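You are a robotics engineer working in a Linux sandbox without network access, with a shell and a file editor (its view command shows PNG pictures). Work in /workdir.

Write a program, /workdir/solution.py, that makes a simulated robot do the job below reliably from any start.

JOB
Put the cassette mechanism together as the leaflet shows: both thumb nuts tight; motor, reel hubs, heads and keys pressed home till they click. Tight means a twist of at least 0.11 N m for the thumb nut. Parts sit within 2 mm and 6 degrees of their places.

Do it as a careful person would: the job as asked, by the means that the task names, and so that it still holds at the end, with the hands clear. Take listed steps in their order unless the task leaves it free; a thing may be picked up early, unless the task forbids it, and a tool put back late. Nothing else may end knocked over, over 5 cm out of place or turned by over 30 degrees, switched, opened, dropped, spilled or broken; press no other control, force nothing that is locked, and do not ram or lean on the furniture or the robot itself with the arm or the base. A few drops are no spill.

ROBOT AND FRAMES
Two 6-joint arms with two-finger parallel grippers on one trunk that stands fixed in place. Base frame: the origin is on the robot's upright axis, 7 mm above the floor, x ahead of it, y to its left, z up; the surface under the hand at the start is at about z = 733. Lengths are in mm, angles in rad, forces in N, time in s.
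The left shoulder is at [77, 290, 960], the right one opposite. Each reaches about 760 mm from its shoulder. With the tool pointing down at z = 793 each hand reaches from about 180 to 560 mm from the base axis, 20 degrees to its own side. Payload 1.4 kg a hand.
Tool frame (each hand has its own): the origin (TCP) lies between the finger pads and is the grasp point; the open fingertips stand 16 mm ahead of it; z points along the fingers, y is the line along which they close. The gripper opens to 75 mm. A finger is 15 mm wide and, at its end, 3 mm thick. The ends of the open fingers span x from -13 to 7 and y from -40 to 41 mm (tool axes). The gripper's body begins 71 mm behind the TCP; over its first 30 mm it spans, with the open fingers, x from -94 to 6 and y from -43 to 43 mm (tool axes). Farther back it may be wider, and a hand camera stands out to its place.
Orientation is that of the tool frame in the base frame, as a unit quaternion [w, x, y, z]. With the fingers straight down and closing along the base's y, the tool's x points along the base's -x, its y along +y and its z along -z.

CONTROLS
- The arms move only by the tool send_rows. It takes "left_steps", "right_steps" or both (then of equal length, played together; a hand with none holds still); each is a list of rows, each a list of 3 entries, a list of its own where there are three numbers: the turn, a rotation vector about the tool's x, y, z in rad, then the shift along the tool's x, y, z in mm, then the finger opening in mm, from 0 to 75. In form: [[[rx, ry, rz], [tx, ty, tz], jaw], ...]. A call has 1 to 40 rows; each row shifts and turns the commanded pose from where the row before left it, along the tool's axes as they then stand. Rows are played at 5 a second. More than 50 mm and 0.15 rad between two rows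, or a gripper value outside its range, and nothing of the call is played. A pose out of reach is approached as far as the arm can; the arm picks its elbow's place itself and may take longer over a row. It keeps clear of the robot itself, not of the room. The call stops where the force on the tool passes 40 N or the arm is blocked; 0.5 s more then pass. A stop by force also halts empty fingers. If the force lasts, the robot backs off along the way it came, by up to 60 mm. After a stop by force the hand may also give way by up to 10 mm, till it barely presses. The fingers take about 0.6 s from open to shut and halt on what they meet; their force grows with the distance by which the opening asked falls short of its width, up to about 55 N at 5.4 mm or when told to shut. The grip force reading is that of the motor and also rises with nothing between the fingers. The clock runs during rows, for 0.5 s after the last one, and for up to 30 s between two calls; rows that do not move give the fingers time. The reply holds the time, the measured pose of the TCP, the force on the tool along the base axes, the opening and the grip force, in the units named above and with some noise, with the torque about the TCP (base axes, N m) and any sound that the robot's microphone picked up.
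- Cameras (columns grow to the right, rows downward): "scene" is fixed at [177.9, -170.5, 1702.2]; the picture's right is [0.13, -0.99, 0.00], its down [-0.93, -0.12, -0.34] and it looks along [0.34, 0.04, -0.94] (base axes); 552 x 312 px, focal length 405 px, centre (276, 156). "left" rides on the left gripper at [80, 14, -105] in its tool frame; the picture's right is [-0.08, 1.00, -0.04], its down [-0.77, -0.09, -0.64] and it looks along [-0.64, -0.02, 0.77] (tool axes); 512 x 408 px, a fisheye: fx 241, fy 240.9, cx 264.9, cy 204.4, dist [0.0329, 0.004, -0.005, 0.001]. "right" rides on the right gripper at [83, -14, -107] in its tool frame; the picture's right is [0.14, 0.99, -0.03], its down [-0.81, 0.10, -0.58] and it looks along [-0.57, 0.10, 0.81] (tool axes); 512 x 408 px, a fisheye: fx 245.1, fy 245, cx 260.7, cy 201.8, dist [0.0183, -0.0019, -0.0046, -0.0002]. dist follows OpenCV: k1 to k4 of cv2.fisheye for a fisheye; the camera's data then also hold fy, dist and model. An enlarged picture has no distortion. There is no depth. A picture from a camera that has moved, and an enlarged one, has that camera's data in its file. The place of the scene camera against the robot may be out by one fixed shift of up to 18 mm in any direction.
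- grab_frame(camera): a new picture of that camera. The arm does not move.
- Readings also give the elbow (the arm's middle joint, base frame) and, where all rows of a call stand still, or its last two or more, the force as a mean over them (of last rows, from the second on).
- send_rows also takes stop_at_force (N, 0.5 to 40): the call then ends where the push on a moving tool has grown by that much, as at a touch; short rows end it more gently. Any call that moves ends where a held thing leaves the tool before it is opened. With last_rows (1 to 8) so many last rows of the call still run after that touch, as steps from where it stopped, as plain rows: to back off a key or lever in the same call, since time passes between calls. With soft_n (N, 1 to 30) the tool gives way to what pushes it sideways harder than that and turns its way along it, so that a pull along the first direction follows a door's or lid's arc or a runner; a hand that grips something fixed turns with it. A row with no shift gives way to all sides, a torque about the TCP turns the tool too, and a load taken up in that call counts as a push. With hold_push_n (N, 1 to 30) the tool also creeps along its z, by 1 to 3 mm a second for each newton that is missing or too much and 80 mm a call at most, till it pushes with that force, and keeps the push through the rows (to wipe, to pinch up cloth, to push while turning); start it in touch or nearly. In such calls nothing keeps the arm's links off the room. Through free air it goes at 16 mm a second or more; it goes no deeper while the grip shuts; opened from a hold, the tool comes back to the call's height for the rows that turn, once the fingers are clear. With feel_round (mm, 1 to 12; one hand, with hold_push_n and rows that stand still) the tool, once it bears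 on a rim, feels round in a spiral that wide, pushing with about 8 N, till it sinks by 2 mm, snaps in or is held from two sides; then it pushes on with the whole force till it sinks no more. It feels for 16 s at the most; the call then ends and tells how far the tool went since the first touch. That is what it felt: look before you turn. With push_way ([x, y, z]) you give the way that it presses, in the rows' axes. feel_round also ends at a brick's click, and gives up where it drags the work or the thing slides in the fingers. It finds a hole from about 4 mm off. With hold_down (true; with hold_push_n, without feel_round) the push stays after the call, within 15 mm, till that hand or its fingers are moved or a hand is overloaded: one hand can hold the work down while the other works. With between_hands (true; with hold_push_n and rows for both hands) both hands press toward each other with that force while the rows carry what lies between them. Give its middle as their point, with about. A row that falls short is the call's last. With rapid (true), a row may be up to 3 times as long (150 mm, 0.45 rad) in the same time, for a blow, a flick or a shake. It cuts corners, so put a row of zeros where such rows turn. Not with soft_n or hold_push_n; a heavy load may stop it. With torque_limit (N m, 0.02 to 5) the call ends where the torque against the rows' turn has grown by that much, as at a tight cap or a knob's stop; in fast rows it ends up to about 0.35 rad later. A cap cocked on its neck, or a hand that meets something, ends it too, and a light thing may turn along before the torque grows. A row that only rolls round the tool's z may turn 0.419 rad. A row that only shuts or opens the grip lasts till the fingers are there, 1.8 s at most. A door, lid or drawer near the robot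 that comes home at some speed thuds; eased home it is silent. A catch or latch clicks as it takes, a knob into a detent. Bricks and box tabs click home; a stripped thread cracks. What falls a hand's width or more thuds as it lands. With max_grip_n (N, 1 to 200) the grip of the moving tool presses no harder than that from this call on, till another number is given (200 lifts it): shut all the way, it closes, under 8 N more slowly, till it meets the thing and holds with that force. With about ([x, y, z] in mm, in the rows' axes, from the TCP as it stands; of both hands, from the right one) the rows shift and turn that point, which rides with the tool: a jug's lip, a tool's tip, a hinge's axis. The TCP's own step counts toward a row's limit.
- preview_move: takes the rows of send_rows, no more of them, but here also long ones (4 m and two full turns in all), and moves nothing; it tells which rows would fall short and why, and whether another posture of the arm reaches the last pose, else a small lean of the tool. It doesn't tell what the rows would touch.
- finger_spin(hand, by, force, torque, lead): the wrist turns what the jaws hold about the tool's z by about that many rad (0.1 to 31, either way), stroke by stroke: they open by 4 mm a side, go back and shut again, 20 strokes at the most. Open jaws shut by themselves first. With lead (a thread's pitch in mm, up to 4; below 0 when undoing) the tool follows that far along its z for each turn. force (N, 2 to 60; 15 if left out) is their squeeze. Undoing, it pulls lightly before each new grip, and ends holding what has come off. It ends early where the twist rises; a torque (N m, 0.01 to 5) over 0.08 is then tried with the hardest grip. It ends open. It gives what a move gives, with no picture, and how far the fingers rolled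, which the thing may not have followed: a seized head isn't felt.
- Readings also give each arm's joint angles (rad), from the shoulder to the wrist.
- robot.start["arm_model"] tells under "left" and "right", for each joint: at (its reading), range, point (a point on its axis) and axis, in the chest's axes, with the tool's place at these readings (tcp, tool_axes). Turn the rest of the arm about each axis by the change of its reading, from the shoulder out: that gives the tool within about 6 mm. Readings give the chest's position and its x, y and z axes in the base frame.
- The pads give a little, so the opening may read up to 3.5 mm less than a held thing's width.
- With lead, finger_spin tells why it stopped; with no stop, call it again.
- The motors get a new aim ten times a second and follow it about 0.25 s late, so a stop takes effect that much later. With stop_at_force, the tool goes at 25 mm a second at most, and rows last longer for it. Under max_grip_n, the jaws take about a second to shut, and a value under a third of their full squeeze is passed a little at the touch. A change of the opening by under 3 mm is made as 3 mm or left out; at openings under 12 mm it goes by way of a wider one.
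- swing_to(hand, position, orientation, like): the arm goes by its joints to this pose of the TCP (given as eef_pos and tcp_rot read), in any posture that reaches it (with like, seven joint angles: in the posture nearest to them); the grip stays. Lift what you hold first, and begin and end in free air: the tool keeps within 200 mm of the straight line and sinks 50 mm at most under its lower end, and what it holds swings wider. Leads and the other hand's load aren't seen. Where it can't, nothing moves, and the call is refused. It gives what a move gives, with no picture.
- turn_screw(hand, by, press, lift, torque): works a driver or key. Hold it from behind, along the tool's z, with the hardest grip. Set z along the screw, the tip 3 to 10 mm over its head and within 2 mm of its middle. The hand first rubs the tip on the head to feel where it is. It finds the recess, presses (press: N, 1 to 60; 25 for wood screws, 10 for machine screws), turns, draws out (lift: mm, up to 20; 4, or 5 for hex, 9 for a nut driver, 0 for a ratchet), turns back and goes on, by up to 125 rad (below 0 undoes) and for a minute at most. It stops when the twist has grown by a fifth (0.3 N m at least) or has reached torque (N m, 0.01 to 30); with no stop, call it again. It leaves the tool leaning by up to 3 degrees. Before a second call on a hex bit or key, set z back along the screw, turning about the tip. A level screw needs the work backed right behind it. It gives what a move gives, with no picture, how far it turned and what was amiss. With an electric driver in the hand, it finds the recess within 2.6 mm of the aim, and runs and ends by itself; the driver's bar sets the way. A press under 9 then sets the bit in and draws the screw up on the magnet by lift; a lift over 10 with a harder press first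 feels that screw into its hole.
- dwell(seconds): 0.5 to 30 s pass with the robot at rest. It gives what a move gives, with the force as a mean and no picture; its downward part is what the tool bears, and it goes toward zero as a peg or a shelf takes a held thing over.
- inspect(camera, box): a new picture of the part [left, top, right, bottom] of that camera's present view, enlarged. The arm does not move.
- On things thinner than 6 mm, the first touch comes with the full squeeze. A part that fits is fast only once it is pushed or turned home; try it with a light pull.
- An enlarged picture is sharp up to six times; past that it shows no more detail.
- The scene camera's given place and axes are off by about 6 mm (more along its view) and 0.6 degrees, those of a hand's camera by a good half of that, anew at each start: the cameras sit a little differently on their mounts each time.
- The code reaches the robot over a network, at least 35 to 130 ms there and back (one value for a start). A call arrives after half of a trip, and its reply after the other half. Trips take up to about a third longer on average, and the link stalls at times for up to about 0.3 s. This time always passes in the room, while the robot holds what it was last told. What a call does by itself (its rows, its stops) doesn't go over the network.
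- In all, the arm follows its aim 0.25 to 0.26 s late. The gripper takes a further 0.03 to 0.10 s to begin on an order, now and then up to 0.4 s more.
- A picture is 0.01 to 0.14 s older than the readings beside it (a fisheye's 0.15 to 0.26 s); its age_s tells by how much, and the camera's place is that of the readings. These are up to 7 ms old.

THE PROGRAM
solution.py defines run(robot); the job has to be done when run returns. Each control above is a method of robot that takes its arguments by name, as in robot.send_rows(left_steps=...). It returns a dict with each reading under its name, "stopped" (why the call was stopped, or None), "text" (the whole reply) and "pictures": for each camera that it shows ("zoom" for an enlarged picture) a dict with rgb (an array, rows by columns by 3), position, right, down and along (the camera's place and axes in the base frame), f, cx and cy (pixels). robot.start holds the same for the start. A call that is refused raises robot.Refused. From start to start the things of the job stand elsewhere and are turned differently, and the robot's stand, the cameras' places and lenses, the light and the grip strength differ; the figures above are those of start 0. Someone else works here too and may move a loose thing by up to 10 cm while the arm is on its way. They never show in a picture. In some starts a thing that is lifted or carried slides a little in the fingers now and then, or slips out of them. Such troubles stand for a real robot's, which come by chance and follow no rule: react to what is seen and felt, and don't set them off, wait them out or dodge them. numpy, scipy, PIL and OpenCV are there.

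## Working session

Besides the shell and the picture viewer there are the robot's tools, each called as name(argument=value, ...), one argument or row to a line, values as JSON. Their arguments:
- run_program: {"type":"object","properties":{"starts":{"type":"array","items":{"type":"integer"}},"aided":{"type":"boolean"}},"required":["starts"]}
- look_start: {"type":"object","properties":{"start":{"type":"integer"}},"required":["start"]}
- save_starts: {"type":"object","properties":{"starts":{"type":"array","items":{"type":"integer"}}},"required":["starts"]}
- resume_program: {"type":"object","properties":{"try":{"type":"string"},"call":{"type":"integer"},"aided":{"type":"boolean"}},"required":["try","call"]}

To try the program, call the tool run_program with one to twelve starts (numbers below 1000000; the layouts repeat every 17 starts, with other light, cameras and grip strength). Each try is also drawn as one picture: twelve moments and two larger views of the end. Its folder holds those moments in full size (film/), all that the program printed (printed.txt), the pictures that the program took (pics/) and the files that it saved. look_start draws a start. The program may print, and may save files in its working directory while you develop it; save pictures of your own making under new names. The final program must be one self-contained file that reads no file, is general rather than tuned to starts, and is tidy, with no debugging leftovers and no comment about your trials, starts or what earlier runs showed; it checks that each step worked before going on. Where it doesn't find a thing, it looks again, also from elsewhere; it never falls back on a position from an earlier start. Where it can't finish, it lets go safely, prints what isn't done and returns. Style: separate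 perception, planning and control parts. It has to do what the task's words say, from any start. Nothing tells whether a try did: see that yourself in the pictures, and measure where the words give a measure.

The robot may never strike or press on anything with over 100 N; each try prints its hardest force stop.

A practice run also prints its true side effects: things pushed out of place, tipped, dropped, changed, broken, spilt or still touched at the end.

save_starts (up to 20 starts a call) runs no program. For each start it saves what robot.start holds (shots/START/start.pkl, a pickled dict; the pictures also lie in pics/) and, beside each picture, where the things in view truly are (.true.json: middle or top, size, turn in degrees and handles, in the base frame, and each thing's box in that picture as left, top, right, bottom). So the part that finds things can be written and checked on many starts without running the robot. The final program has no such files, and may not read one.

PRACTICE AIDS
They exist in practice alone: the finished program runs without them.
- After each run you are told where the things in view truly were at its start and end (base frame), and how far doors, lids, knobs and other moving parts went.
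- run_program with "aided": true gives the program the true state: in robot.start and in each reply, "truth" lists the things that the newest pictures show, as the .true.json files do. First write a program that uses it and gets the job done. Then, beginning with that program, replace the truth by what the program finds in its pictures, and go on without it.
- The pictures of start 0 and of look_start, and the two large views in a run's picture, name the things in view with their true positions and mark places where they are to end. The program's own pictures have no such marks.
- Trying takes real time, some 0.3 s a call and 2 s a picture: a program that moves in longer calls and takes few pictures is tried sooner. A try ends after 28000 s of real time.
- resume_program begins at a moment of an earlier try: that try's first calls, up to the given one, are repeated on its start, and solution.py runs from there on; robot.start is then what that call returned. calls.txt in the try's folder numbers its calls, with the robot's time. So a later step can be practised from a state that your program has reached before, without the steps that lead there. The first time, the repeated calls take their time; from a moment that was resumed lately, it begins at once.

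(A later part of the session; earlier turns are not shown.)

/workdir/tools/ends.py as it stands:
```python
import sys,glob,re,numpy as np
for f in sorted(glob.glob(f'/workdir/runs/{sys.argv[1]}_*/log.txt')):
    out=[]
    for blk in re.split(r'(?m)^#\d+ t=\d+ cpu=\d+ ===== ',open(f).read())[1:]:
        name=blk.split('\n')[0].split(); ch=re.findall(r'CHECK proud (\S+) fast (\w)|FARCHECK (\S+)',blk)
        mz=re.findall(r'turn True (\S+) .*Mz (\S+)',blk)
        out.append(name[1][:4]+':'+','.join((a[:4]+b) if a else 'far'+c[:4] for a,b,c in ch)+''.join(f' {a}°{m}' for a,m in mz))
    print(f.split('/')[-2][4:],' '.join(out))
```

```bash
cd /workdir && cat src/s90_job.py exp/dbg.py exp/e16.py; cat tools/mk.sh tools/lg.sh
```

```text
# =====================================================================================
# THE JOB
# =====================================================================================

TROUBLES = (Setback, ValueError, IndexError, cv2.error)  # the others come of pictures that show too little for a fit


class Step:
    """The work of getting a part into one seat and making it fast there."""

    def __init__(self, station, seat):
        self.station, self.bench, self.seat = station, station.bench, seat
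        self.handling, self.fetched = None, False
        self.searches = self.replans = self.fastenings = self.mishaps = 0

    @property
    def seated(self):
        return next((part for part in self.bench.parts if part.seat is self.seat), None)

    def complete(self):
        """Work on till the part is seen to be home, trying again after setbacks."""
        for _ in range(24):
            try:
                if not self.seated:
                    self._carry(self._locate())
                elif self._is_home(self.seated):
                    self.seated.home = True
                    return
                else:
                    self._fasten(self.seated)
            except TROUBLES as setback:
                print(f"{self.seat.kind}: {setback}; trying again")
                self._recover(setback)
        raise Setback(f"the {self.seat.kind} couldn't be fitted")

    def _locate(self):
        """A loose part for the seat that is known for sure."""
        station, name, near = self.station, self.seat.kind, None
        for _ in range(8):
            known = [part for part in self.bench.parts if part.kind.name == name]
            part = max((part for part in known if not part.seat), key=lambda part: part.likeness, default=None)
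            if part is None:
                self.searches += 1
                station.search([name] * (len(known) + 1), 20 * (self.searches < 6), near)
            elif part.likeness > 0.7:
                return part
            else:
                near, part = part.middle, station.look_again(part)
                if part and part.kind.name == name and part.sure:
                    return part
        raise Setback(f"no {name} was found")

    def _plan(self, part):
        carry = plan_carry(self.station.room(part), part, self.seat, may_fetch=not self.fetched)
        if carry is None:
            part.doubt()
            raise Setback(f"the {part.kind.name} can't be reached")
        return carry

    def _carry(self, part):
        """Take a loose part to its seat, or to a stop on its way."""
        carry = self._plan(part)
        handling = self.handling = Handling(self.station, part, carry)
        if handling.hover() > 5 + 4 * self.replans:  # it has been moved, or the arm errs that much out there
            part.doubt()
            self.replans += 1
        else:
            self.replans = 0
            handling.straddle()
            handling.grip()
            handling.lift()
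            if carry.release is None:
                return handling.insert(self.seat)
            handling.set_down(carry.release)
            self.fetched = True
        self.handling = None

    def _fasten(self, part):
        """Take hold of the part in its seat, and turn it tight or press it home."""
        hold = part.kind.hold
        carry, stroke = plan_turning(self.station.room(part), part.kind, part.frame) if hold == "thread" else (self._plan(part), 0)
        if carry is None:
            raise Setback(f"the {part.kind.name} can't be turned")
        handling = self.handling = Handling(self.station, part, carry)
        handling.hover()
        handling.straddle()
        if hold == "thread":
            handling.tighten(stroke)
        else:
            handling.grip()
            handling.wiggle(6, 0.2)
            handling.press(34 if hold == "click" else 10)
            handling.let_go()
            if hold == "click" and not part.fast:
                self.bench.mishaps.append((carry.hand, handling.goal, 2))
        self.fastenings += 1

    def _is_home(self, part):
        """Whether the part has clicked, or else is seen to be all the way down and is tight where it should."""
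        hold, handling, self.handling = part.kind.hold, self.handling, None
        proud = handling and handling.check()
        if hold == "click" and part.fast:
            return True
        if proud is None:
            proud = self.station.check(part)
        if hold == "click":  # its click may have gone unheard
            return self.fastenings > 3 and proud < 0.25 * self.fastenings
        if hold == "thread":
            return part.fast and proud < 2.5 + self.fastenings
        return proud < 1.6 + 0.2 * self.fastenings

    def _recover(self, setback):
        """Get the hand free after a setback; after a few, look whether the board has slid."""
        handling, self.handling = self.handling, None
        if handling:
            self.mishaps += 1
            self.bench.mishaps.append((handling.arm.hand, handling.goal, 8 if isinstance(setback, Halted) else 2))
            for attempt in range(5):
                with contextlib.suppress(*TROUBLES):
                    handling.break_off(on_the_spot=attempt > 2)
                    if self.mishaps % 3 == 0:
                        self.station.refind_chassis()
                    break
            if not handling.part.seat:
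                handling.part.doubt()


def run(robot):
    station, left = Station(robot), None
    try:
        station.get_bearings()
        left = places = seats(station.read_leaflet(), station.bench.scale)
        station.search([seat.kind for seat in places], 16)
        for count in itertools.count():
            Step(station, left[0]).complete()
            print(f"{left[0].kind}: fitted")
            left = [seat for seat in places if not any(part.home and part.seat is seat for part in station.bench.parts)]
            if not left:
                break
            if count > 2 * len(places):
                raise Setback("parts keep coming loose")
    except (*TROUBLES, robot.Refused) as trouble:
        print(f"Stopped: {trouble}. Not done: {', '.join(seat.kind for seat in left) if left else 'all parts'}.")
    station.withdraw()
import pickle, time, os, traceback, glob
np.set_printoptions(precision=2,suppress=True,linewidth=170)
LIMIT=5000; _print=print; SEATS=[]; START=int((os.getcwd().split('start')+['-1'])[1])
def print(*a,**k):
    with open('log.txt','a') as f: _print(*a,file=f)
class Spy:
    def __init__(s,robot):
        s.robot=robot; s.start=robot.start; s.Refused=robot.Refused; s.n=0; s.truth={}; s.r=robot.start; s.note(robot.start); s.verbose=False
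    def note(s,r):
        for t in r.get('truth') or []:
            L=s.truth.setdefault(t['name'],[])
            L[:]=[u for u in L if np.linalg.norm(np.subtract(u['centre'],t['centre']))>6 and t['name'] in('reel gear','thumb nut','reel hub')]+[t]
        if 'truth' in r: s.fresh=r['truth']
    def __getattr__(s,name):
        def call(**k):
            if os.path.exists('/workdir/STOP') or os.path.exists('STOP') or s.r.get('time',0)>LIMIT: raise RuntimeError('stopped by me')
            s.n+=1; r=getattr(s.robot,name)(**k); s.note(r)
            if 'time' in r:
                s.r=r
                odd=[l for l in r['text'].split('\n') if not l.startswith(('left_','left joints','right_','right joints','time','chest','head','stops so far'))]
                if odd or r['stopped']: print(f'   #{s.n} REPLY',r['stopped'],odd)
            return r
        return call
def overlay(view,items,name):
    im=view.rgb[...,::-1].copy()
    for k,(m,T) in enumerate(items):
        px=np.round(outline(view,m,T)[1]).astype(int); im[px[:,1],px[:,0]]=[(255,0,255),(255,255,0),(0,0,255)][k%3]
    os.makedirs('ov',exist_ok=True); cv2.putText(im,f'{SPY.n} {name}',(3,14),0,.5,(0,255,255),1); cv2.imwrite(f'ov/{SPY.n:04d}_{name.split()[0]}.jpg',im,[1,93])
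def st(a,b): return step_between(a,b)/[DEG,DEG,DEG,1,1,1]
def say(*a): print(f"#{SPY.n} t={SPY.r.get('time',0):.0f} cpu={time.process_time():.0f}",*a,flush=True)
def state(S):
    c=S.calibration; b=S.bench
    return dict(mounts=c.given_mounts,errors=c.errors,chassis=c.chassis,scale=c.scale,leaflet=tuple(b.leaflet),frame=b.frame,
      parts=[(p.kind.name,p.frame,p.seat and tuple(p.seat),p.likeness) for p in b.parts],lens={h:k.lens for h,k in S.cameras.items()},
      arms={h:(a.command,a.play,a.opening) for h,a in S.arms.items()},at_work=S.at_work,truth=SPY.truth)
TN={'motor':'drive motor'}
def truth_off(name,mid):
    L=SPY.truth.get(TN.get(name,name+' cap'*('key' in name)),[])
    if not L: return None
    t=min(L,key=lambda t:np.linalg.norm(mid-t['centre'])); return mid-t['centre'],t['tilt']
def keep(name,**k):
    os.makedirs('dump',exist_ok=True)
    for a,v in k.items():
        if isinstance(v,View): k[a]=dict(png=cv2.imencode('.png',v.rgb)[1],f=v.focal,cx=v.centre[0]+.5,cy=v.centre[1]+.5,frame=v.frame,width=getattr(v,'width',75),tool=getattr(v,'tool',None))
    pickle.dump(k,open(f'dump/{SPY.n:04d}_{name}.pkl','wb'))
def wrap_fn(name):
    def deco(f):
        old=globals()[name]; globals()[name]=lambda *a,**k: f(old,*a,**k)
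    return deco
def wrap_m(cls,name):
    def deco(f):
        old=getattr(cls,name); setattr(cls,name,lambda *a,**k: f(old,*a,**k))
    return deco
@wrap_m(Camera,'view')
def _(old,s,*a):
    v=old(s,*a); v.width=s.arm.width; v.tool=s.arm.tool; return v
@wrap_fn('unexplained_spots')
def _(old,v,b):
    NT[0]+=1
    if NT[0]>40: raise RuntimeError('too many tiles')
    sp=old(v,b); w=copy.copy(v); w.rgb=v.rgb.copy()
    for k,p in enumerate(v.project(sp).astype(int)): cv2.circle(w.rgb,tuple(map(int,p)),14,(255,0,0),1); cv2.putText(w.rgb,str(k),(int(p[0])+12,int(p[1])-8),0,.4,(255,0,0),1)
    overlay(w,[],'tile'); keep('tile',view=v,parts=[(p.kind.name,p.frame) for p in b.parts]); say('tile',len(sp)); return sp
@wrap_fn('recognise')
def _(old,v,b,spot,kinds,*a):
    if not kinds: return None
    p=old(v,b,spot,kinds,*a)
    if p or kinds[0].name!='deck plate':
        keep('spot',view=v,spot=spot,kinds=[k.name for k in kinds],parts=[(q.kind.name,q.frame) for q in b.parts],got=p and (p.kind.name,p.frame))
        sup=p and round(p.likeness,2)
        overlay(v,[(p.kind.model,p.frame)] if p else [],f'spot {p and p.kind.name} {sup}')
        say('  spot',spot.round(),*((p.kind.name,sup,'up',p.frame[2,:3],truth_off(p.kind.name,p.middle)) if p else ()))
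    return p
def save(S,order,name='state'):
    os.makedirs('st',exist_ok=True); pickle.dump(dict(state(S),order=order,calls=SPY.n),open(f'st/{SPY.n:04d}_{name}.pkl' if name!='state' else 'state.pkl','wb'))
def load(robot):
    """resume: pick the saved state whose readings match"""
    import glob
    for f in sorted(glob.glob('/workdir/runs/*/st/*.pkl'),reverse=True):
        d=pickle.load(open(f,'rb'))
        if abs(d['time']-robot.start['time'])<.3 and all(np.abs(np.subtract(d['pos'][h],robot.start[h+'_eef_pos'])).max()<.5 for h in SIDES): break
    else:
        f=[f for f in sorted(glob.glob(f'/workdir/runs/{FROM}_start{START}/st/*.pkl')) if pickle.load(open(f,'rb'))['time']<robot.start['time']][-1]; d=pickle.load(open(f,'rb')); d['arms']=None
    print('resumed',f); robot.start['pictures']=d['lens']; S=Station(robot); c=S.calibration
    c.given_mounts,c.errors,c.chassis,c.scale=d['mounts'],d['errors'],d['frame'],d['scale']; S.set_bench(leaflet=Fit(*d['leaflet'])); b=S.bench
    seats(d['order'],b.scale)
    for n,f,s,l in d['parts']: b.parts.append(Part(b.kinds[n],f,l)); b.parts[-1].seat=s and min((q for q in SEATS if q.kind==n),key=lambda q:np.linalg.norm(q.place-s[1])); b.parts[-1].fast=d['fast'][len(b.parts)-1] if 'fast' in d else bool(s)
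    for h,a in S.arms.items(): a.command,a.play,a.opening=d['arms'][h] if d['arms'] else (a.joints,a.play,a.width)
    S.at_work=d['at_work']; SPY.n=d['calls']; SPY.truth=d['truth']
    return S,d['order']
_state=state
def state(S): 
    d=dict(_state(S),fast=[p.fast for p in S.bench.parts],time=SPY.r['time'],pos={h:SPY.r[h+'_eef_pos'] for h in SIDES})
    d['lens']={h:dict(l,rgb=np.broadcast_to(np.uint8(0),l['rgb'].shape)[...,:0]) for h,l in d['lens'].items()}; return d
for _n in ('refind_lying','refind_held'):
    @wrap_fn(_n)
    def _(old,v,k,T,*a,_n=_n):
        r=old(v,k,T,*a); overlay(v,[(k.plain,r.frame),v.screens[0][:2]],f'{_n[7:]} {k.name} {r.support:.2f}'); keep(_n,view=v,kind=k.name,guess=T,got=r.frame)
        d=r.frame[:3,3]-T[:3,3]
        if 'lying' in _n or np.abs(st(T,r.frame)).max()>.4: say('  ',_n[7:],round(r.support,2),(d@v.tool[:3,:3]).round(1),(rotvec(r.frame@inv(T))@v.tool[:3,:3]/DEG).round())
        return r
@wrap_m(Handling,'_see_seat')
def _(old,s,close,place):
    c0=s.chassis; F=[]; f0=globals()['fit']
    def spy(*a,**k): r=f0(*a,**k); F.append((a[0],r)); return r
    globals()['fit']=spy
    try: off=old(s,close,place)
    finally:
        globals()['fit']=f0
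        if F and len(F[-1][0])>1: overlay(F[-1][0][1],[(s.bench.chassis,F[-1][1].frame)],f'seat {F[-1][1].support:.2f}')
    keep('seat',view=F[-1][0][0],kind=s.part.kind.name,seat=s.chassis@place,got=s.part.frame,chassis=s.chassis,wide=F[-1][0][1]); cam=inv(s.chassis@place)@s.camera.frame; a=heading(cam[:3,3]); 
    say('   seat',round(F[-1][1].support,2),'ch',st(c0@place,s.chassis@place)[3:].round(1),'OFF',rot(-a*EZ)@off[:3,3],(rotvec(off)/DEG).round(1)); return off
@wrap_m(Arm,'descend')
def _(old,s,T,*a):
    r=old(s,T,*a); (a[0]==15 and np.abs(s.tool-T).max()<4) or say('   desc'+'FREE'*bool(a[0]==15),(s.tool[:3,3]-T[:3,3]).round(1),'Fz',s.force[2]); return r
@wrap_m(Arm,'sink')
def _(old,s,*a):
    T=s.tool; old(s,*a); say('   sink',(s.tool[:3,3]-T[:3,3]).round(1),'F',s.force)
@wrap_m(Handling,'wiggle')
def _(old,s,*a):
    T=s.arm.tool; old(s,*a); say('   wiggle',a[0],(s.arm.tool[:3,3]-T[:3,3]).round(1),'F',s.arm.force)
@wrap_m(Arm,'set_fingers')
def _(old,s,o,**k):
    T=s.tool; old(s,o,**k); say('   fingers',round(o,1),'->',s.width,(s.tool[:3,3]-T[:3,3]).round(1))
@wrap_m(Arm,'pushing')
def _(old,s,p,f,*a):
    if -f[2]%4==2 and -f[2]>10: say('   push',-f[2],'tool',s.tool[:3,3],'F',s.force)
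    return old(s,p,f,*a)
@wrap_m(CarryPlanner,'plan')
def _(old,s,T,*a):
    r=old(s,T,*a); say('PLAN',s.kind.name,T[:3,3],r and (r.hand,round(r.width,1),round(r.opening,1),'cost',round(r.cost,1),'tilt',round(np.arccos(-(T@r.grasp)[2,2])/DEG*(1 if (T@r.grasp)[2,0]<0 else -1)),None if r.release is None else (r.release[:3,3].round(),round(np.arccos(-r.release[2,2])/DEG)))); return r
@wrap_m(Handling,'check')
def _(old,s):
    r=old(s); say('   CHECK proud',r and round(r,2),'fast',s.part.fast,'truth',[t['centre'] for t in getattr(SPY,'fresh',[]) if t['name'].startswith(TN.get(s.part.kind.name,s.part.kind.name))]); return r
@wrap_m(Arm,'turn_against')
def _(old,s,*a):
    T=s.tool; r=old(s,*a); say('   turn',r,round(-rotvec(s.tool@inv(T))[2]/DEG),'F',s.force,'Mz',SPY.r[s.hand+'_wrist_torque'][2],'z',round(s.tool[2,3],1)); return r
@wrap_m(FetchPlanner,'plan')
def _(old,s,*a):
    r=old(s,*a); say('FETCH',r and (r.hand,round(r.width,1),round(r.cost,1),r.grounded,Rotation.from_matrix((s.part.frame@r.grasp)[:3,:3]@TOOL_DOWN).as_euler('ZXY',True).round())); return r
@wrap_m(Station,'check')
def _(old,s,p):
    r=old(s,p); say('   FARCHECK',r); return r
@wrap_m(Handling,'lift')
def _(old,s):
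    say('   nearness 0 grip',SPY.r[s.arm.hand+'_finger_force']); old(s)
@wrap_m(Step,'complete')
def _(old,s):
    k=[q is s.seat for q in SEATS].index(True)
    if not glob.glob('st/*'): save(s.station,ORDER); save(s.station,ORDER,'survey')
    say('=====',k,s.seat.kind); old(s); save(s.station,ORDER,f'seat{k}')
@wrap_m(Step,'_plan')
def _(old,s,p):
    save(s.station,ORDER,'plan'); return old(s,p)
ORDER=[]
@wrap_fn('seats')
def _(old,order,scale):
    ORDER[:]=order; SEATS[:]=old(order,scale); say('order',order,scale); return list(SEATS)
def begin(robot):
    global SPY
    SPY=Spy(robot)
    if robot.start['time']>1: return load(SPY)
    S=Station(SPY); S.get_bearings(); c=S.calibration; say(c.chassis[:3,3],c.scale)
    order=S.read_leaflet(); say(order); SEATS[:]=seats(order,S.bench.scale); names=[s.kind for s in SEATS]
    S.search(names,16); say('surveyed; missing',S.missing(names))
    for h in list(S.at_work): S.step_aside(h)
    save(S,order); save(S,order,'survey'); return S,order
@wrap_fn('find_leaflet')
def _(old,vs,b):
    r=old(vs,b); say('leaflet',round(r.support,2),round(r.count),round(r.scale,3),st(b.frame,r.frame)); keep('leaf',view=vs[-1],frame=b.frame,scale=b.scale)
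    overlay(vs[-1],[(Model(leaflet_solids(),3).scaled(r.scale),r.frame)],'leaf'); return r
MAXFAIL=12; NF=[0]; NT=[0]
@wrap_m(Step,'_recover')
def _(old,s,*a):
    NF[0]+=1
    if NF[0]>MAXFAIL or s.mishaps>=7 or s.searches>2: raise RuntimeError('too many setbacks')
    old(s,*a)
@wrap_m(Step,'_carry')
def _(old,s,p):
    s.carries=getattr(s,'carries',0)+1
    if s.carries>11: raise RuntimeError('too many carries')
    old(s,p)
_run=run
def run(robot):
    global SPY
    try:
        if robot.start['time']<1:
            SPY=Spy(robot); _run(SPY)
        else:
            S,order=begin(robot)
            try:
                for s in SEATS:
                    if not any(p.seat is s and (p.fast or p.kind.hold=='loose') for p in S.bench.parts): Step(S,s).complete()
            except Setback as e: print('Stopped',e)
            S.withdraw()
    except Exception: say(traceback.format_exc())
    say('END'); _print(*[l.strip()[:150] for l in open('log.txt') if 'trying again' in l or 'Stopped' in l or 'Error' in l or 'END' in l][-8:],sep='\n')
@wrap_m(Step,'_recover')
def _(old,s,e):
    if not isinstance(e,Setback): say('ODD Error',traceback.format_exc())
    old(s,e)
#!/bin/bash
cd /workdir; cat src/s*.py "$@" > solution.py; python3 -m py_compile solution.py; date
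#!/bin/bash
# lg.sh run start : log after the survey, compacted
sed -n '/=====\|resumed/,$p' /workdir/runs/$1_start$2/log.txt | sed 's/np.float64//g; s/np.float32//g; s/array//g; s/ t=[0-9]* cpu=[0-9]*//; s/  */ /g; s/\[ /[/g' | grep -v '^ *File\|\^\^\|~~' | cut -c1-190
```

```bash
cd /workdir && tools/mk.sh exp/dbg.py exp/e16.py && df -h . | tail -1 && du -sh runs
```

```text
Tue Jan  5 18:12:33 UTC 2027
/dev/vda        252G   17G   66G  20% /
14G	runs
```

run_program(
  starts=[173,189,175,177,178,180],
  aided=true,
)

```text
start 173: the program ran to its end; ended at 3190 s after 1887 calls; force stops 0; side effects: none; picture: runs/048_start173/film.png
truly, at the start (base frame, mm): flywheel middle [426.0, 77.0, 745.0], turned -76.0 degrees; idler gear middle [326.0, 203.0, 741.0], turned 140.0 degrees; cam gear middle [438.0, 200.0, 737.0], turned -157.0 degrees; reel gear middle [408.0, 22.0, 745.0], turned -90.0 degrees; reel gear middle [528.0, 110.0, 745.0], turned -93.0 degrees; deck plate middle [311.0, 86.0, 753.0], turned 73.0 degrees; pinch roller middle [178.0, -142.0, 737.0], turned -94.0 degrees; drive motor middle [267.0, -122.0, 753.0], turned -158.0 degrees; thumb nut middle [356.0, -36.0, 745.0], turned -104.0 degrees; reel hub middle [234.0, -499.0, 738.0], turned 31.0 degrees; thumb nut middle [281.0, -513.0, 736.0], turned 161.0 degrees; play head middle [214.0, -190.0, 745.0], turned 167.0 degrees; erase head middle [197.0, -488.0, 735.0], turned -35.0 degrees; record key cap middle [207.0, -408.0, 746.0], turned 115.0 degrees; wind key cap middle [401.0, -306.0, 746.0], turned -49.0 degrees; play key cap middle [403.0, -374.0, 746.0], turned -145.0 degrees
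truly, at the end (base frame, mm): flywheel middle [348.0, -213.0, 753.0], turned -30.0 degrees; idler gear middle [373.0, -189.0, 753.0], turned -69.0 degrees; cam gear middle [377.0, -104.0, 753.0], turned -159.0 degrees; reel gear middle [388.0, -167.0, 753.0], turned -121.0 degrees; reel gear middle [397.0, -129.0, 753.0], turned 26.0 degrees; deck plate middle [389.0, -144.0, 764.0], turned -103.0 degrees; pinch roller middle [339.0, -164.0, 759.0], turned 11.0 degrees; drive motor middle [391.0, -235.0, 760.0], turned 87.0 degrees; thumb nut middle [412.0, -99.0, 767.0], turned -157.0 degrees; reel hub middle [388.0, -167.0, 769.0], turned 154.0 degrees; thumb nut middle [396.0, -196.0, 767.0], turned 122.0 degrees; reel hub middle [397.0, -129.0, 769.0], turned 170.0 degrees; play head middle [345.0, -137.0, 757.0], turned -104.0 degrees; erase head middle [352.0, -110.0, 758.0], turned -106.0 degrees; record key cap middle [324.0, -88.0, 756.0], turned -103.0 degrees; wind key cap middle [319.0, -113.0, 756.0], turned -104.0 degrees
reel gear: the reel gear isn't where it was; trying again
erase head: the erase head didn't find its seat; trying again
erase head: the erase head didn't find its seat; trying again
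erase head: the erase head didn't find its seat; trying again
erase head: the erase head didn't find its seat; trying again
erase head: the erase head didn't find its seat; trying again
#1887 t=3190 cpu=446 END

start 189: the program ran to its end; ended at 2468 s after 1277 calls; force stops 0; side effects: none; picture: runs/048_start189/film.png
truly, at the start (base frame, mm): flywheel middle [333.0, -33.0, 753.0], turned 58.0 degrees; idler gear middle [478.0, 299.0, 753.0], turned -18.0 degrees; cam gear middle [426.0, 377.0, 753.0], turned -168.0 degrees; reel gear middle [308.0, 342.0, 753.0], turned 23.0 degrees; reel gear middle [465.0, 176.0, 753.0], turned -111.0 degrees; deck plate middle [319.0, 239.0, 761.0], turned 100.0 degrees; pinch roller middle [273.0, 7.0, 743.0], turned -54.0 degrees; drive motor middle [304.0, 75.0, 760.0], turned 91.0 degrees; thumb nut middle [614.0, -307.0, 744.0], turned -7.0 degrees; reel hub middle [350.0, -276.0, 754.0], turned 4.0 degrees; thumb nut middle [295.0, -146.0, 744.0], turned -103.0 degrees; reel hub middle [601.0, -247.0, 754.0], turned -19.0 degrees; play head middle [331.0, -337.0, 744.0], turned -87.0 degrees; erase head middle [419.0, -149.0, 751.0], turned 80.0 degrees; record key cap middle [591.0, -58.0, 749.0], turned -21.0 degrees; wind key cap middle [307.0, -217.0, 748.0], turned -76.0 degrees
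truly, at the end (base frame, mm): flywheel middle [455.0, -13.0, 760.0], turned 51.0 degrees; idler gear middle [470.0, 19.0, 760.0], turned 20.0 degrees; cam gear middle [443.0, 100.0, 760.0], turned -80.0 degrees; reel gear middle [476.0, 45.0, 760.0], turned 56.0 degrees; reel gear middle [470.0, 84.0, 760.0], turned 164.0 degrees; deck plate middle [468.0, 67.0, 772.0], turned -82.0 degrees; pinch roller middle [429.0, 30.0, 767.0], turned -54.0 degrees; drive motor middle [503.0, -18.0, 768.0], turned 69.0 degrees; thumb nut middle [494.0, 20.0, 775.0], turned 41.0 degrees; reel hub middle [476.0, 45.0, 776.0], turned -24.0 degrees; thumb nut middle [473.0, 117.0, 775.0], turned 74.0 degrees; reel hub middle [470.0, 84.0, 776.0], turned 10.0 degrees; play head middle [425.0, 58.0, 765.0], turned -84.0 degrees; erase head middle [421.0, 85.0, 765.0], turned -85.0 degrees; record key cap middle [388.0, 96.0, 763.0], turned 98.0 degrees; wind key cap middle [391.0, 70.0, 763.0], turned -83.0 degrees
record key: the record key isn't where it was; trying again
#1277 t=2468 cpu=435 END

start 175: the program ran to its end; ended at 1809 s after 954 calls; force stops 0; side effects: none; picture: runs/048_start175/film.png
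truly, at the start (base frame, mm): flywheel middle [377.0, -111.0, 752.0], turned -129.0 degrees; idler gear middle [498.0, 63.0, 752.0], turned 157.0 degrees; cam gear middle [527.0, 219.0, 750.0], turned -83.0 degrees; reel gear middle [334.0, 377.0, 752.0], turned 120.0 degrees; reel gear middle [426.0, 275.0, 752.0], turned 176.0 degrees; deck plate middle [284.0, 264.0, 761.0], turned 92.0 degrees; pinch roller middle [506.0, -282.0, 751.0], turned -79.0 degrees; drive motor middle [506.0, 410.0, 751.0], turned -64.0 degrees; thumb nut middle [271.0, 353.0, 752.0], turned -143.0 degrees; reel hub middle [301.0, -72.0, 753.0], turned 167.0 degrees; thumb nut middle [488.0, -86.0, 752.0], turned 68.0 degrees; reel hub middle [366.0, 173.0, 753.0], turned 64.0 degrees; play head middle [368.0, -285.0, 752.0], turned 121.0 degrees; erase head middle [551.0, -242.0, 742.0], turned 178.0 degrees; record key cap middle [260.0, 36.0, 753.0], turned 143.0 degrees; wind key cap middle [339.0, -221.0, 753.0], turned 171.0 degrees
truly, at the end (base frame, mm): flywheel middle [407.0, -22.0, 760.0], turned 133.0 degrees; idler gear middle [426.0, 10.0, 760.0], turned -174.0 degrees; cam gear middle [406.0, 98.0, 760.0], turned -160.0 degrees; reel gear middle [433.0, 78.0, 760.0], turned 118.0 degrees; reel gear middle [435.0, 37.0, 760.0], turned 137.0 degrees; deck plate middle [429.0, 61.0, 773.0], turned -88.0 degrees; pinch roller middle [384.0, 26.0, 767.0], turned -60.0 degrees; drive motor middle [457.0, -32.0, 768.0], turned 73.0 degrees; thumb nut middle [439.0, 113.0, 775.0], turned -57.0 degrees; reel hub middle [433.0, 78.0, 777.0], turned -177.0 degrees; thumb nut middle [451.0, 9.0, 775.0], turned 156.0 degrees; reel hub middle [435.0, 37.0, 777.0], turned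 -100.0 degrees; play head middle [383.0, 55.0, 766.0], turned -89.0 degrees; erase head middle [381.0, 85.0, 765.0], turned -89.0 degrees; record key cap middle [347.0, 99.0, 764.0], turned 92.0 degrees; wind key cap middle [349.0, 72.0, 764.0], turned -88.0 degrees
flywheel: the flywheel isn't where it was; trying again
flywheel: the right arm was stopped: stopped in row 16 (right hand): the held thing left the tool; the commanded pose is now the measured one; trying 
#954 t=1809 cpu=201 END

start 177: the program ran to its end; ended at 2125 s after 1038 calls; force stops 0; side effects: none; picture: runs/048_start177/film.png
truly, at the start (base frame, mm): flywheel middle [533.0, 248.0, 745.0], turned 111.0 degrees; idler gear middle [375.0, -352.0, 746.0], turned -46.0 degrees; cam gear middle [537.0, 76.0, 746.0], turned -21.0 degrees; reel gear middle [253.0, 47.0, 743.0], turned 98.0 degrees; reel gear middle [235.0, 183.0, 738.0], turned 58.0 degrees; deck plate middle [313.0, 177.0, 754.0], turned 100.0 degrees; pinch roller middle [260.0, -123.0, 737.0], turned 159.0 degrees; drive motor middle [249.0, -20.0, 745.0], turned 154.0 degrees; thumb nut middle [270.0, -278.0, 738.0], turned 2.0 degrees; reel hub middle [368.0, 92.0, 747.0], turned -65.0 degrees; thumb nut middle [302.0, -170.0, 746.0], turned -48.0 degrees; reel hub middle [303.0, -136.0, 747.0], turned 80.0 degrees; play head middle [550.0, -373.0, 746.0], turned 119.0 degrees; erase head middle [418.0, -301.0, 745.0], turned -107.0 degrees; record key cap middle [313.0, -3.0, 747.0], turned 17.0 degrees; wind key cap middle [303.0, -400.0, 744.0], turned 33.0 degrees
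truly, at the end (base frame, mm): flywheel middle [437.0, -102.0, 754.0], turned 71.0 degrees; idler gear middle [454.0, -70.0, 754.0], turned -43.0 degrees; cam gear middle [432.0, 13.0, 754.0], turned 129.0 degrees; reel gear middle [461.0, -44.0, 754.0], turned 12.0 degrees; reel gear middle [458.0, -5.0, 754.0], turned -92.0 degrees; deck plate middle [456.0, -22.0, 766.0], turned -86.0 degrees; pinch roller middle [414.0, -56.0, 760.0], turned 145.0 degrees; drive motor middle [485.0, -109.0, 761.0], turned -155.0 degrees; thumb nut middle [478.0, -70.0, 768.0], turned 171.0 degrees; reel hub middle [461.0, -44.0, 770.0], turned -80.0 degrees; thumb nut middle [463.0, 28.0, 768.0], turned -19.0 degrees; reel hub middle [458.0, -5.0, 770.0], turned 18.0 degrees; play head middle [411.0, -28.0, 759.0], turned -86.0 degrees; erase head middle [409.0, 0.0, 759.0], turned -88.0 degrees; record key cap middle [376.0, 12.0, 757.0], turned 95.0 degrees; wind key cap middle [378.0, -14.0, 757.0], turned -86.0 degrees
cam gear: the cam gear isn't where it was; trying again
#1038 t=2125 cpu=308 END

start 178: the program ran to its end; ended at 1738 s after 923 calls; force stops 0; side effects: none; picture: runs/048_start178/film.png
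truly, at the start (base frame, mm): flywheel middle [611.0, -2.0, 755.0], turned -129.0 degrees; idler gear middle [416.0, -450.0, 755.0], turned 130.0 degrees; cam gear middle [600.0, 210.0, 755.0], turned -63.0 degrees; reel gear middle [477.0, 38.0, 755.0], turned -78.0 degrees; reel gear middle [607.0, 139.0, 755.0], turned 150.0 degrees; deck plate middle [424.0, 136.0, 763.0], turned -101.0 degrees; pinch roller middle [338.0, -154.0, 754.0], turned -111.0 degrees; drive motor middle [358.0, 189.0, 758.0], turned 48.0 degrees; thumb nut middle [523.0, 57.0, 754.0], turned 96.0 degrees; reel hub middle [393.0, -105.0, 756.0], turned -71.0 degrees; thumb nut middle [418.0, 12.0, 754.0], turned 107.0 degrees; reel hub middle [480.0, -486.0, 747.0], turned 101.0 degrees; play head middle [563.0, -316.0, 754.0], turned 157.0 degrees; erase head middle [401.0, -273.0, 753.0], turned -160.0 degrees; record key cap middle [502.0, -390.0, 755.0], turned -177.0 degrees; wind key cap middle [494.0, -324.0, 755.0], turned -88.0 degrees
truly, at the end (base frame, mm): flywheel middle [476.0, -173.0, 763.0], turned -80.0 degrees; idler gear middle [502.0, -147.0, 763.0], turned 139.0 degrees; cam gear middle [504.0, -56.0, 763.0], turned -76.0 degrees; reel gear middle [517.0, -123.0, 763.0], turned -115.0 degrees; reel gear middle [526.0, -81.0, 763.0], turned 120.0 degrees; deck plate middle [518.0, -98.0, 775.0], turned -102.0 degrees; pinch roller middle [465.0, -121.0, 769.0], turned 155.0 degrees; drive motor middle [523.0, -195.0, 771.0], turned -56.0 degrees; thumb nut middle [527.0, -153.0, 778.0], turned 0.0 degrees; reel hub middle [526.0, -81.0, 780.0], turned -56.0 degrees; thumb nut middle [541.0, -49.0, 778.0], turned 7.0 degrees; reel hub middle [518.0, -122.0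, 780.0], turned 80.0 degrees; play head middle [471.0, -92.0, 768.0], turned -101.0 degrees; erase head middle [477.0, -63.0, 768.0], turned -102.0 degrees; record key cap middle [447.0, -40.0, 766.0], turned -101.0 degrees; wind key cap middle [442.0, -67.0, 766.0], turned -102.0 degrees
reel hub: the reel hub isn't where it was; trying again
#923 t=1738 cpu=231 END

start 180: the program ran to its end; ended at 1720 s after 883 calls; force stops 0; side effects: none; picture: runs/048_start180/film.png
truly, at the start (base frame, mm): flywheel middle [509.0, 312.0, 754.0], turned -11.0 degrees; idler gear middle [380.0, 60.0, 754.0], turned 155.0 degrees; cam gear middle [535.0, 99.0, 754.0], turned -83.0 degrees; reel gear middle [421.0, 324.0, 754.0], turned -108.0 degrees; reel gear middle [530.0, 183.0, 754.0], turned -146.0 degrees; deck plate middle [404.0, 227.0, 762.0], turned -99.0 degrees; pinch roller middle [411.0, -379.0, 745.0], turned 114.0 degrees; drive motor middle [620.0, 280.0, 762.0], turned -96.0 degrees; thumb nut middle [418.0, -223.0, 754.0], turned 116.0 degrees; reel hub middle [545.0, -261.0, 755.0], turned 80.0 degrees; thumb nut middle [307.0, -214.0, 754.0], turned -6.0 degrees; reel hub middle [569.0, -207.0, 755.0], turned 92.0 degrees; play head middle [500.0, -399.0, 745.0], turned -35.0 degrees; erase head middle [502.0, -213.0, 753.0], turned -147.0 degrees; record key cap middle [304.0, -1.0, 753.0], turned -152.0 degrees; wind key cap middle [535.0, -170.0, 755.0], turned 47.0 degrees
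truly, at the end (base frame, mm): flywheel middle [468.0, -73.0, 762.0], turned 93.0 degrees; idler gear middle [492.0, -46.0, 762.0], turned 162.0 degrees; cam gear middle [490.0, 43.0, 762.0], turned -55.0 degrees; reel gear middle [512.0, 19.0, 762.0], turned 160.0 degrees; reel gear middle [506.0, -22.0, 762.0], turned -13.0 degrees; deck plate middle [505.0, 2.0, 774.0], turned -99.0 degrees; pinch roller middle [455.0, -22.0, 769.0], turned 133.0 degrees; drive motor middle [514.0, -92.0, 770.0], turned -136.0 degrees; thumb nut middle [525.0, 51.0, 777.0], turned 70.0 degrees; reel hub middle [512.0, 19.0, 779.0], turned 97.0 degrees; thumb nut middle [517.0, -52.0, 777.0], turned 168.0 degrees; reel hub middle [506.0, -22.0, 779.0], turned 111.0 degrees; play head middle [459.0, 6.0, 767.0], turned -102.0 degrees; erase head middle [464.0, 35.0, 767.0], turned -103.0 degrees; record key cap middle [434.0, 56.0, 765.0], turned -100.0 degrees; wind key cap middle [430.0, 29.0, 765.0], turned -99.0 degrees
play head: the play head isn't where it was; trying again
#883 t=1720 cpu=255 END
```

```bash
cd /workdir && python3 tools/ends.py 048; tools/lg.sh 048 173 | sed -n '/===== 11/,/===== 12/p' | head -150
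```

```text
start173 reel:1.07F reel:0.62F idle:1.56F cam:-0.1F moto:1.81T flyw:3.73F,1.52F deck:-0.2F thum:5.02F,-0.1T 76°-0.08 18°-0.06 thum:4.01F,-0.7T 79°-0.03 3°0.04 reel:0.05T reel:0.67T eras:0.59T play:2.89F,0.84T pinc:0.57F stop:0.34T play:-0.0T wind:0.09T reco:-1.5T
start175 reel:-0.3F reel:0.52F idle:0.6F cam:0.75F moto:0.61T flyw:3.88F,0.11F deck:-0.7F thum:3.67F,-0.6T 108°-0.04 7°-0.03 thum:3.65F,-0.2T 94°-0.07 4°-0.05 reel:0.72T reel:0.31T eras:0.0T play:1.0T pinc:-0.1F stop:-0.5T play:0.45T wind:0.26T reco:-0.3T
start177 reel:-0.0F reel:0.9F idle:0.35F cam:0.34F moto:-0.9T flyw:3.37F,0.29F deck:-0.8F thum:4.12F,-0.2T 12°-0.03 2°-0.04 thum:4.65F,-0.6T 19°-0.01 6°0.02 reel:-0.4T reel:-0.3T eras:-0.5T play:0.58T pinc:0.65F stop:-0.0T play:0.11T wind:-0.1T reco:-0.4T
start178 reel:0.4F reel:0.44F idle:0.74F cam:0.15F moto:1.28T flyw:3.59F,0.22F deck:0.56F thum:NoneF,far2.51,-1.1T 109°-0.06 20°-0.15 thum:3.76F,-0.5T 79°-0.06 5°0.03 reel:-0.0T reel:-0.1T eras:0.51T play:0.66T pinc:0.06F stop:-0.8T play:-0.5T wind:NoneT reco:-0.1T
start180 reel:0.3F reel:1.59F idle:0.81F cam:0.47F moto:1.04T flyw:4.59F,0.85F deck:-1.1F thum:3.96F,-1.0T 136°-0.09 3°-0.02 thum:4.17F,-0.2T 99°-0.08 10°-0.08 reel:-0.8T reel:0.7T eras:0.3T play:0.37T pinc:0.51F stop:-1.2T play:-0.3T wind:-0.3T reco:-1.5T
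start189 reel:0.83F reel:2.7F,1.13F idle:1.91F,0.95F cam:-1.8F moto:-5.0T flyw:5.18F,0.76F deck:NoneF,far0.34 thum:2.86F,-2.1T 14°-0.06 2°-0.04 thum:4.51F,0.58T 83°-0.03 4°0.1 reel:-1.3T reel:-1.1T eras:-0.6T play:2.59F,0.46T pinc:3.14F,-1.2F stop:-1.1T play:0.65T wind:-0.1T reco:-0.8T
#639 ===== 11 erase head
#641 spot [197. -490. 736.] erase head 0.75 up [1. -0. -0.02] (([-0.24, -2.71, 0.77]), 90)
#641 PLAN erase head [196.87 -493.5 735.82] ('right', (11.2), (21.2), 'cost', (2.0), 'tilt', -21, (([344., -423., 758.]), 23))
#642 fingers 21.2 -> 21.5 [0.1 0.1 0.2]
#645 lying 0.73 [0.1 1.4 -1.6] [-0. 0. 0.]
#646 desc [0.6 -0.4 -0.1] Fz 3.5
#647 lying 0.75 [0.4 -0.4 -0.5] [0. 0. 0.]
#648 desc [-0.5 0.8 -0.8] Fz 2.5
#649 lying 0.75 [-0.1 -0.3 0.7] [0. 0. -0.]
#650 fingers 0 -> 10.0 [0.4 -0.5 -0.2]
#650 nearness 0 grip 57.4
#652 held 0.91 [-0.6 0. -0.1] [-0. -0. 0.]
#655 sink [-0.2 -0.7 -7.4] F [-1.4 1.8 5.1]
#657 fingers 16.5 -> 17.0 [-0.3 -0.2 0. ]
#660 spot [344. -423. 744.] erase head 0.78 up [1. -0.01 -0.01] (([2.34, -1.06, 0.23]), 90)
#660 PLAN erase head [346.78 -420.66 744.26] ('right', (11.2), (21.2), 'cost', (4.7), 'tilt', -38, None)
#661 fingers 21.2 -> 21.1 [0.2 0.1 0.4]
#664 lying 0.9 [0.3 -0.6 -2.6] [1. 1. -0.]
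#665 desc [-1.2 0.2 -0.7] Fz 2.8
#666 lying 0.87 [-0.9 0.1 0.2] [-0. -2. -0.]
#667 fingers 0 -> 9.6 [0.5 1. -0.2]
#667 nearness 0 grip 57.7
#669 held 0.74 [2.2 -0.3 -1.6] [-4. 3. -3.]
#672 held 0.85 [-2. 0.1 3.3] [2. -3. 2.]
#673 seat 0.7 ch [0.8 -1.3 -1.5] OFF [-5.48 1.98 12.77] [0.4 3. -2.9]
#674 desc [0.3 0.2 0.7] Fz 3.9
#675 held 0.95 [-0.2 0.3 0.8] [-2. 3. -2.]
#676 seat 0.58 ch [-0.7 0.2 0.2] OFF [-0.32 -0.1 6.88] [-0.2 -3.6 3.5]
#677 sink [0.2 -0.3 -1.5] F [-0.9 0.5 3.4]
#678 wiggle 5 [0.3 -2.2 -0.7] F [0.4 1.1 0.9]
#680 seat 0.41 ch [2.3 1.3 -0.5] OFF [-0.14 -0.28 5.1 ] [0.2 -3.3 3.1]
#681 wiggle 10 [-0.6 0.3 -0.8] F [-0.6 0.4 2.6]
#683 push 14.0 tool [346.63 -124.16 771.32] F [-0.1 1.2 10.2]
#684 push 18.0 tool [345.04 -124.07 770.45] F [-1.7 0.1 12.8]
#688 seat 0.69 ch [1. 0.1 -0.4] OFF [-0.58 -0.23 4.49] [0.2 -3.9 3. ]
#689 desc [-0.5 -0.2 -0.2] Fz 0.8
#690 held 0.79 [-0.3 0. 0.5] [0. 1. 0.]
#691 seat 0.47 ch [1.1 0.8 -0.5] OFF [-1.29 -1.31 6.96] [-0.2 -0.9 -0.8]
#692 desc [-1.3 -0.2 -1.3] Fz 1.4
#693 desc [1.7 -0.3 0.1] Fz 3.2
#694 desc [1.2 0.8 1.9] Fz 1.4
#695 desc [-0. 0.8 -0.3] Fz 2.0
#696 desc [-0.2 -0.5 0.1] Fz 0.3
#697 held 0.87 [0. -0. -0.1] [-0. -1. -0.]
#698 seat 0.71 ch [-0.1 -0.3 0.2] OFF [0.8 0.21 6.71] [0.1 0.5 0.1]
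#699 sink [0.3 0.1 -1.3] F [0.3 -0.5 2.9]
#700 wiggle 5 [-1.6 -2.2 -0.3] F [2. 1.6 -0.6]
#702 seat 0.5 ch [1.2 0.4 -0.5] OFF [1.93 -0.96 5.45] [-0.1 0.5 0.1]
#703 wiggle 10 [-0.2 -1.5 -0.4] F [-0.5 0.2 2.1]
#705 push 14.0 tool [343.87 -128.4 770.5 ] F [2.1 -0.2 11. ]
#706 push 18.0 tool [342.6 -128.33 770.02] F [0.9 2.7 8.5]
#710 seat 0.69 ch [1. 0.8 -0.3] OFF [5.4 0.35 5.46] [-0.1 -0.3 -0.4]
#711 desc [-0.1 -0.2 -0. ] Fz 1.2
#712 held 0.82 [-0.1 -0.1 0.2] [1. -0. 1.]
#713 seat 0.7 ch [0.2 0.3 -0. ] OFF [-0.25 -0.14 6.81] [-0.1 0.2 -1.7]
#714 sink [-0.2 0.2 -1. ] F [-1.5 0.3 2.3]
#715 wiggle 5 [-0.4 -1.9 -1.1] F [0.3 0.9 0.5]
#716 held 0.94 [0.3 -0. -0.5] [-0. -0. -0.]
#717 seat 0.48 ch [1.3 -0.1 -0.6] OFF [0.01 -0.21 5.17] [0. -0.2 -1.7]
#718 wiggle 10 [-0.3 -0.6 -0.5] F [2.3 1.5 1.8]
#720 push 14.0 tool [344.33 -125.39 770.22] F [-0.3 1.7 5.2]
#721 push 18.0 tool [342.87 -126.11 768.85] F [1.9 5.4 6.2]
#725 seat 0.71 ch [1. -0.1 -0.4] OFF [-0.07 -0.22 4.99] [0.1 -0.8 -1.8]
#726 desc [0.4 0.1 0.6] Fz 0.4
#727 held 0.94 [-0. 0.1 -0.1] [-1. -1. -1.]
#728 seat 0.7 ch [-0.1 -0.6 0. ] OFF [-0.04 1.02 7.49] [0.9 0.9 1.1]
#729 desc [-0.3 0.1 -0.1] Fz 1.1
#730 held 0.79 [-0.1 -0. 0.2] [1. 1. 1.]
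#731 seat 0.71 ch [-0. -0.3 0.2] OFF [-0.22 -0.06 6.34] [-0.6 -1. -1. ]
#732 sink [0.1 0.5 -1. ] F [-0.9 -1.1 2.2]
#733 wiggle 5 [0.2 -1.7 -0.8] F [-0.6 0.3 1.5]
#735 seat 0.47 ch [1. 0.8 -0.9] OFF [1.09 -0.2 5.43] [-0.7 -1.1 -1.1]
#736 wiggle 10 [0.3 -1.6 -0.3] F [-0.1 0.9 2.2]
#738 push 14.0 tool [345.43 -126.91 771.3 ] F [2. 3.8 8.9]
#739 push 18.0 tool [344.19 -127.95 769.83] F [-0.1 3.2 14.2]
#743 seat 0.46 ch [0.8 0.8 -0.5] OFF [2.87 0.11 5.31] [-0.6 -1.8 -1.3]
#744 desc [0.3 -0.8 -0.3] Fz 1.0
#745 held 0.83 [0.2 0. -0.4] [-1. -1. -1.]
#746 seat 0.7 ch [0.2 0.6 -0.1] OFF [1.04 -0.28 6.59] [0.4 0.4 1.5]
#747 desc [-0.7 -0.6 0.4] Fz 1.8
#748 desc [0.9 -0.2 -0.1] Fz 0.3
#749 desc [-0.6 -0.3 -0.7] Fz 1.9
#750 held 0.81 [-0.2 0.1 0.4] [-0. 1. 1.]
#751 seat 0.7 ch [-0.1 -0.3 -0.1] OFF [0.03 -0.2 6.18] [-0.7 -0.7 -0.2]
#752 sink [-0.2 0.3 -0.6] F [-1.5 -1.6 2. ]
#753 wiggle 5 [-0.5 -2.4 -1.4] F [0.8 1.1 -0.5]
#754 held 0.88 [0.1 0.1 -0.2] [-1. 0. -0.]
#755 seat 0.48 ch [1.4 -0. -0.6] OFF [-0.78 -0.48 4.67] [-0.7 -0.9 0.3]
#756 wiggle 10 [0.3 -0.7 -0.4] F [1.2 1.2 1.2]
#758 push 14.0 tool [344.78 -124.69 770.04] F [0.9 2.9 5.9]
#759 push 18.0 tool [343.5 -125.6 769.04] F [0.9 2.3 12.1]
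#762 held 0.87 [-0.3 -0.1 0.4] [0. -0. -0.]
#763 seat 0.68 ch [1.2 0.6 0.2] OFF [-0.96 -0.25 4.35] [-0.6 -1.3 0.2]
#764 desc [0. -1.1 -0.6] Fz 0.7
#765 desc [-2.2 0.2 0. ] Fz 0.8
#766 desc [0.4 0.7 0.8] Fz 0.6
#768 seat 0.71 ch [-0.1 -0.3 0.1] OFF [-0.39 0.54 7.47] [0.1 -0.1 -0.2]
#769 sink [-0.1 -0.1 -2.3] F [-1.6 -0.9 2.6]
#770 wiggle 5 [0.2 -2.6 -0.4] F [-0.4 0.1 -0.2]
#772 seat 0.46 ch [1.4 0.3 -0.7] OFF [2.45 1.15 5.37] [0.2 -0.4 -0.5]
#773 wiggle 10 [-0.4 -0. -0.5] F [1.1 0.4 2.8]
#775 push 14.0 tool [344.78 -128.29 770.57] F [-0.7 -0.5 11.2]
#776 push 18.0 tool [342. -128.71 768.87] F [2.3 2.1 11.2]
#779 held 0.75 [0.7 0.1 -1. ] [-1. 0. 1.]
#780 seat 0.71 ch [1.5 0.5 -0.7] OFF [4.54 0.33 5.42] [-2.2 -1. -0.8]
#781 desc [0.4 0.4 0.2] Fz 1.9
#782 held 0.78 [-0.5 -0.2 0.7] [1. -0. -1.]
#783 seat 0.69 ch [0.3 0.2 -0.2] OFF [-1.66 0.34 7.23] [1.4 0.2 -0.3]
#784 desc [-0.7 0.3 -0. ] Fz 0.1
#786 seat 0.7 ch [0. 0.5 0.1] OFF [-0.54 -1.3 6.63] [-0.1 -0. -0. ]
#787 desc [0.4 -0.1 -0. ] Fz 0.9
#788 held 0.92 [0.4 -0.1 -0.6] [1. -0. 0.]
#789 seat 0.73 ch [-0.1 -0.3 -0.3] OFF [0.86 0.78 7.02] [0.6 -0.1 -0.5]
#790 sink [0.5 0.5 -1.6] F [-0.4 -0.6 2.8]
#791 wiggle 5 [-0.1 -1.9 -0.4] F [1. -0.1 0.1]
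#792 held 0.95 [-0.1 0. 0.1] [-0. -0. 0.]
#793 seat 0.72 ch [0.9 0.3 -0.4] OFF [1.12 2.3 5.46] [0.8 0.6 -0.8]
#794 wiggle 10 [-0.5 -0.4 -0.3] F [1.7 0.8 2.9]
#796 push 14.0 tool [346.16 -127.07 770.29] F [0.2 -0.7 12.2]
#797 push 18.0 tool [344.48 -128.4 768.71] F [1. 0.7 15.6]
#801 seat 0.69 ch [0.5 0.4 -0.2] OFF [1.97 1.54 5.46] [0.6 0.3 -1.5]
#802 desc [0.7 0. 0.4] Fz 1.2
#803 held 0.82 [-0.2 0. 0.3] [-0. 0. -0.]
#804 seat 0.71 ch [0.3 -0.9 0.1] OFF [-0.95 1.61 7.09] [0.3 0.1 -0.1]
#805 desc [-0.9 1. -1.1] Fz 4.3
#806 desc [-0.3 -0.3 0.8] Fz 1.5
#807 held 0.85 [-0.4 -0.1 0.5] [2. -0. 1.]
#808 seat 0.69 ch [-0.5 0.2 0.1] OFF [0.21 -0.28 7.47] [0.2 0.2 -2.1]
#809 sink [0.8 0.2 -1.9] F [-0.2 -0.1 1.7]
#810 wiggle 5 [0. -3.4 -0.7] F [-0.3 1.3 1.3]
#811 held 0.94 [0.5 0. -0.7] [-0. 0. 1.]
#812 seat 0.72 ch [1.4 0.5 -0.7] OFF [2.72 -0.04 5.44] [0.2 0.2 -2.3]
#813 wiggle 10 [-0. -1.8 -0.4] F [0.4 0.2 3.6]
#815 push 14.0 tool [343.38 -129.07 770.09] F [0. 3.6 7.8]
#816 push 18.0 tool [342.6 -129.5 769.39] F [0. 2.3 11.7]
#819 held 0.91 [0. -0.1 0.1] [1. 1. -0.]
#820 seat 0.47 ch [1.7 0.6 -0.5] OFF [4.06 -0.12 5.39] [0.4 -1. -3.4]
#821 desc [0.6 0.3 -0.5] Fz 2.1
#822 held 0.94 [0.1 0.2 -0.3] [-2. -1. -1.]
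#823 seat 0.74 ch [0.1 0.7 -0.1] OFF [-0.42 -0.3 6.57] [0.1 1.4 2.2]
#824 sink [0. 0.3 -0.6] F [0. -0.2 2. ]
#825 wiggle 5 [0.1 -2.2 -1.1] F [1.9 1.8 2.9]
#827 seat 0.47 ch [1.3 0.6 -0.3] OFF [0.21 -0.31 4.99] [-0. 1. 2.]
#828 wiggle 10 [-0.4 -0.4 -0.5] F [0.5 1.6 2.3]
#830 push 14.0 tool [345.76 -125.91 769.86] F [0.7 1.2 9.1]
#831 push 18.0 tool [343.48 -126.53 768.57] F [1.4 1. 12.8]
#835 seat 0.46 ch [1.3 0.9 0.2] OFF [0.25 -0.31 5.04] [-0.1 0.7 1.7]
erase head: the erase head didn't find its seat; trying again
#840 sink [-0.1 0.5 -8.3] F [-1.6 1.4 3. ]
#842 fingers 16.1 -> 16.6 [-0.1 -0.1 -0. ]
```

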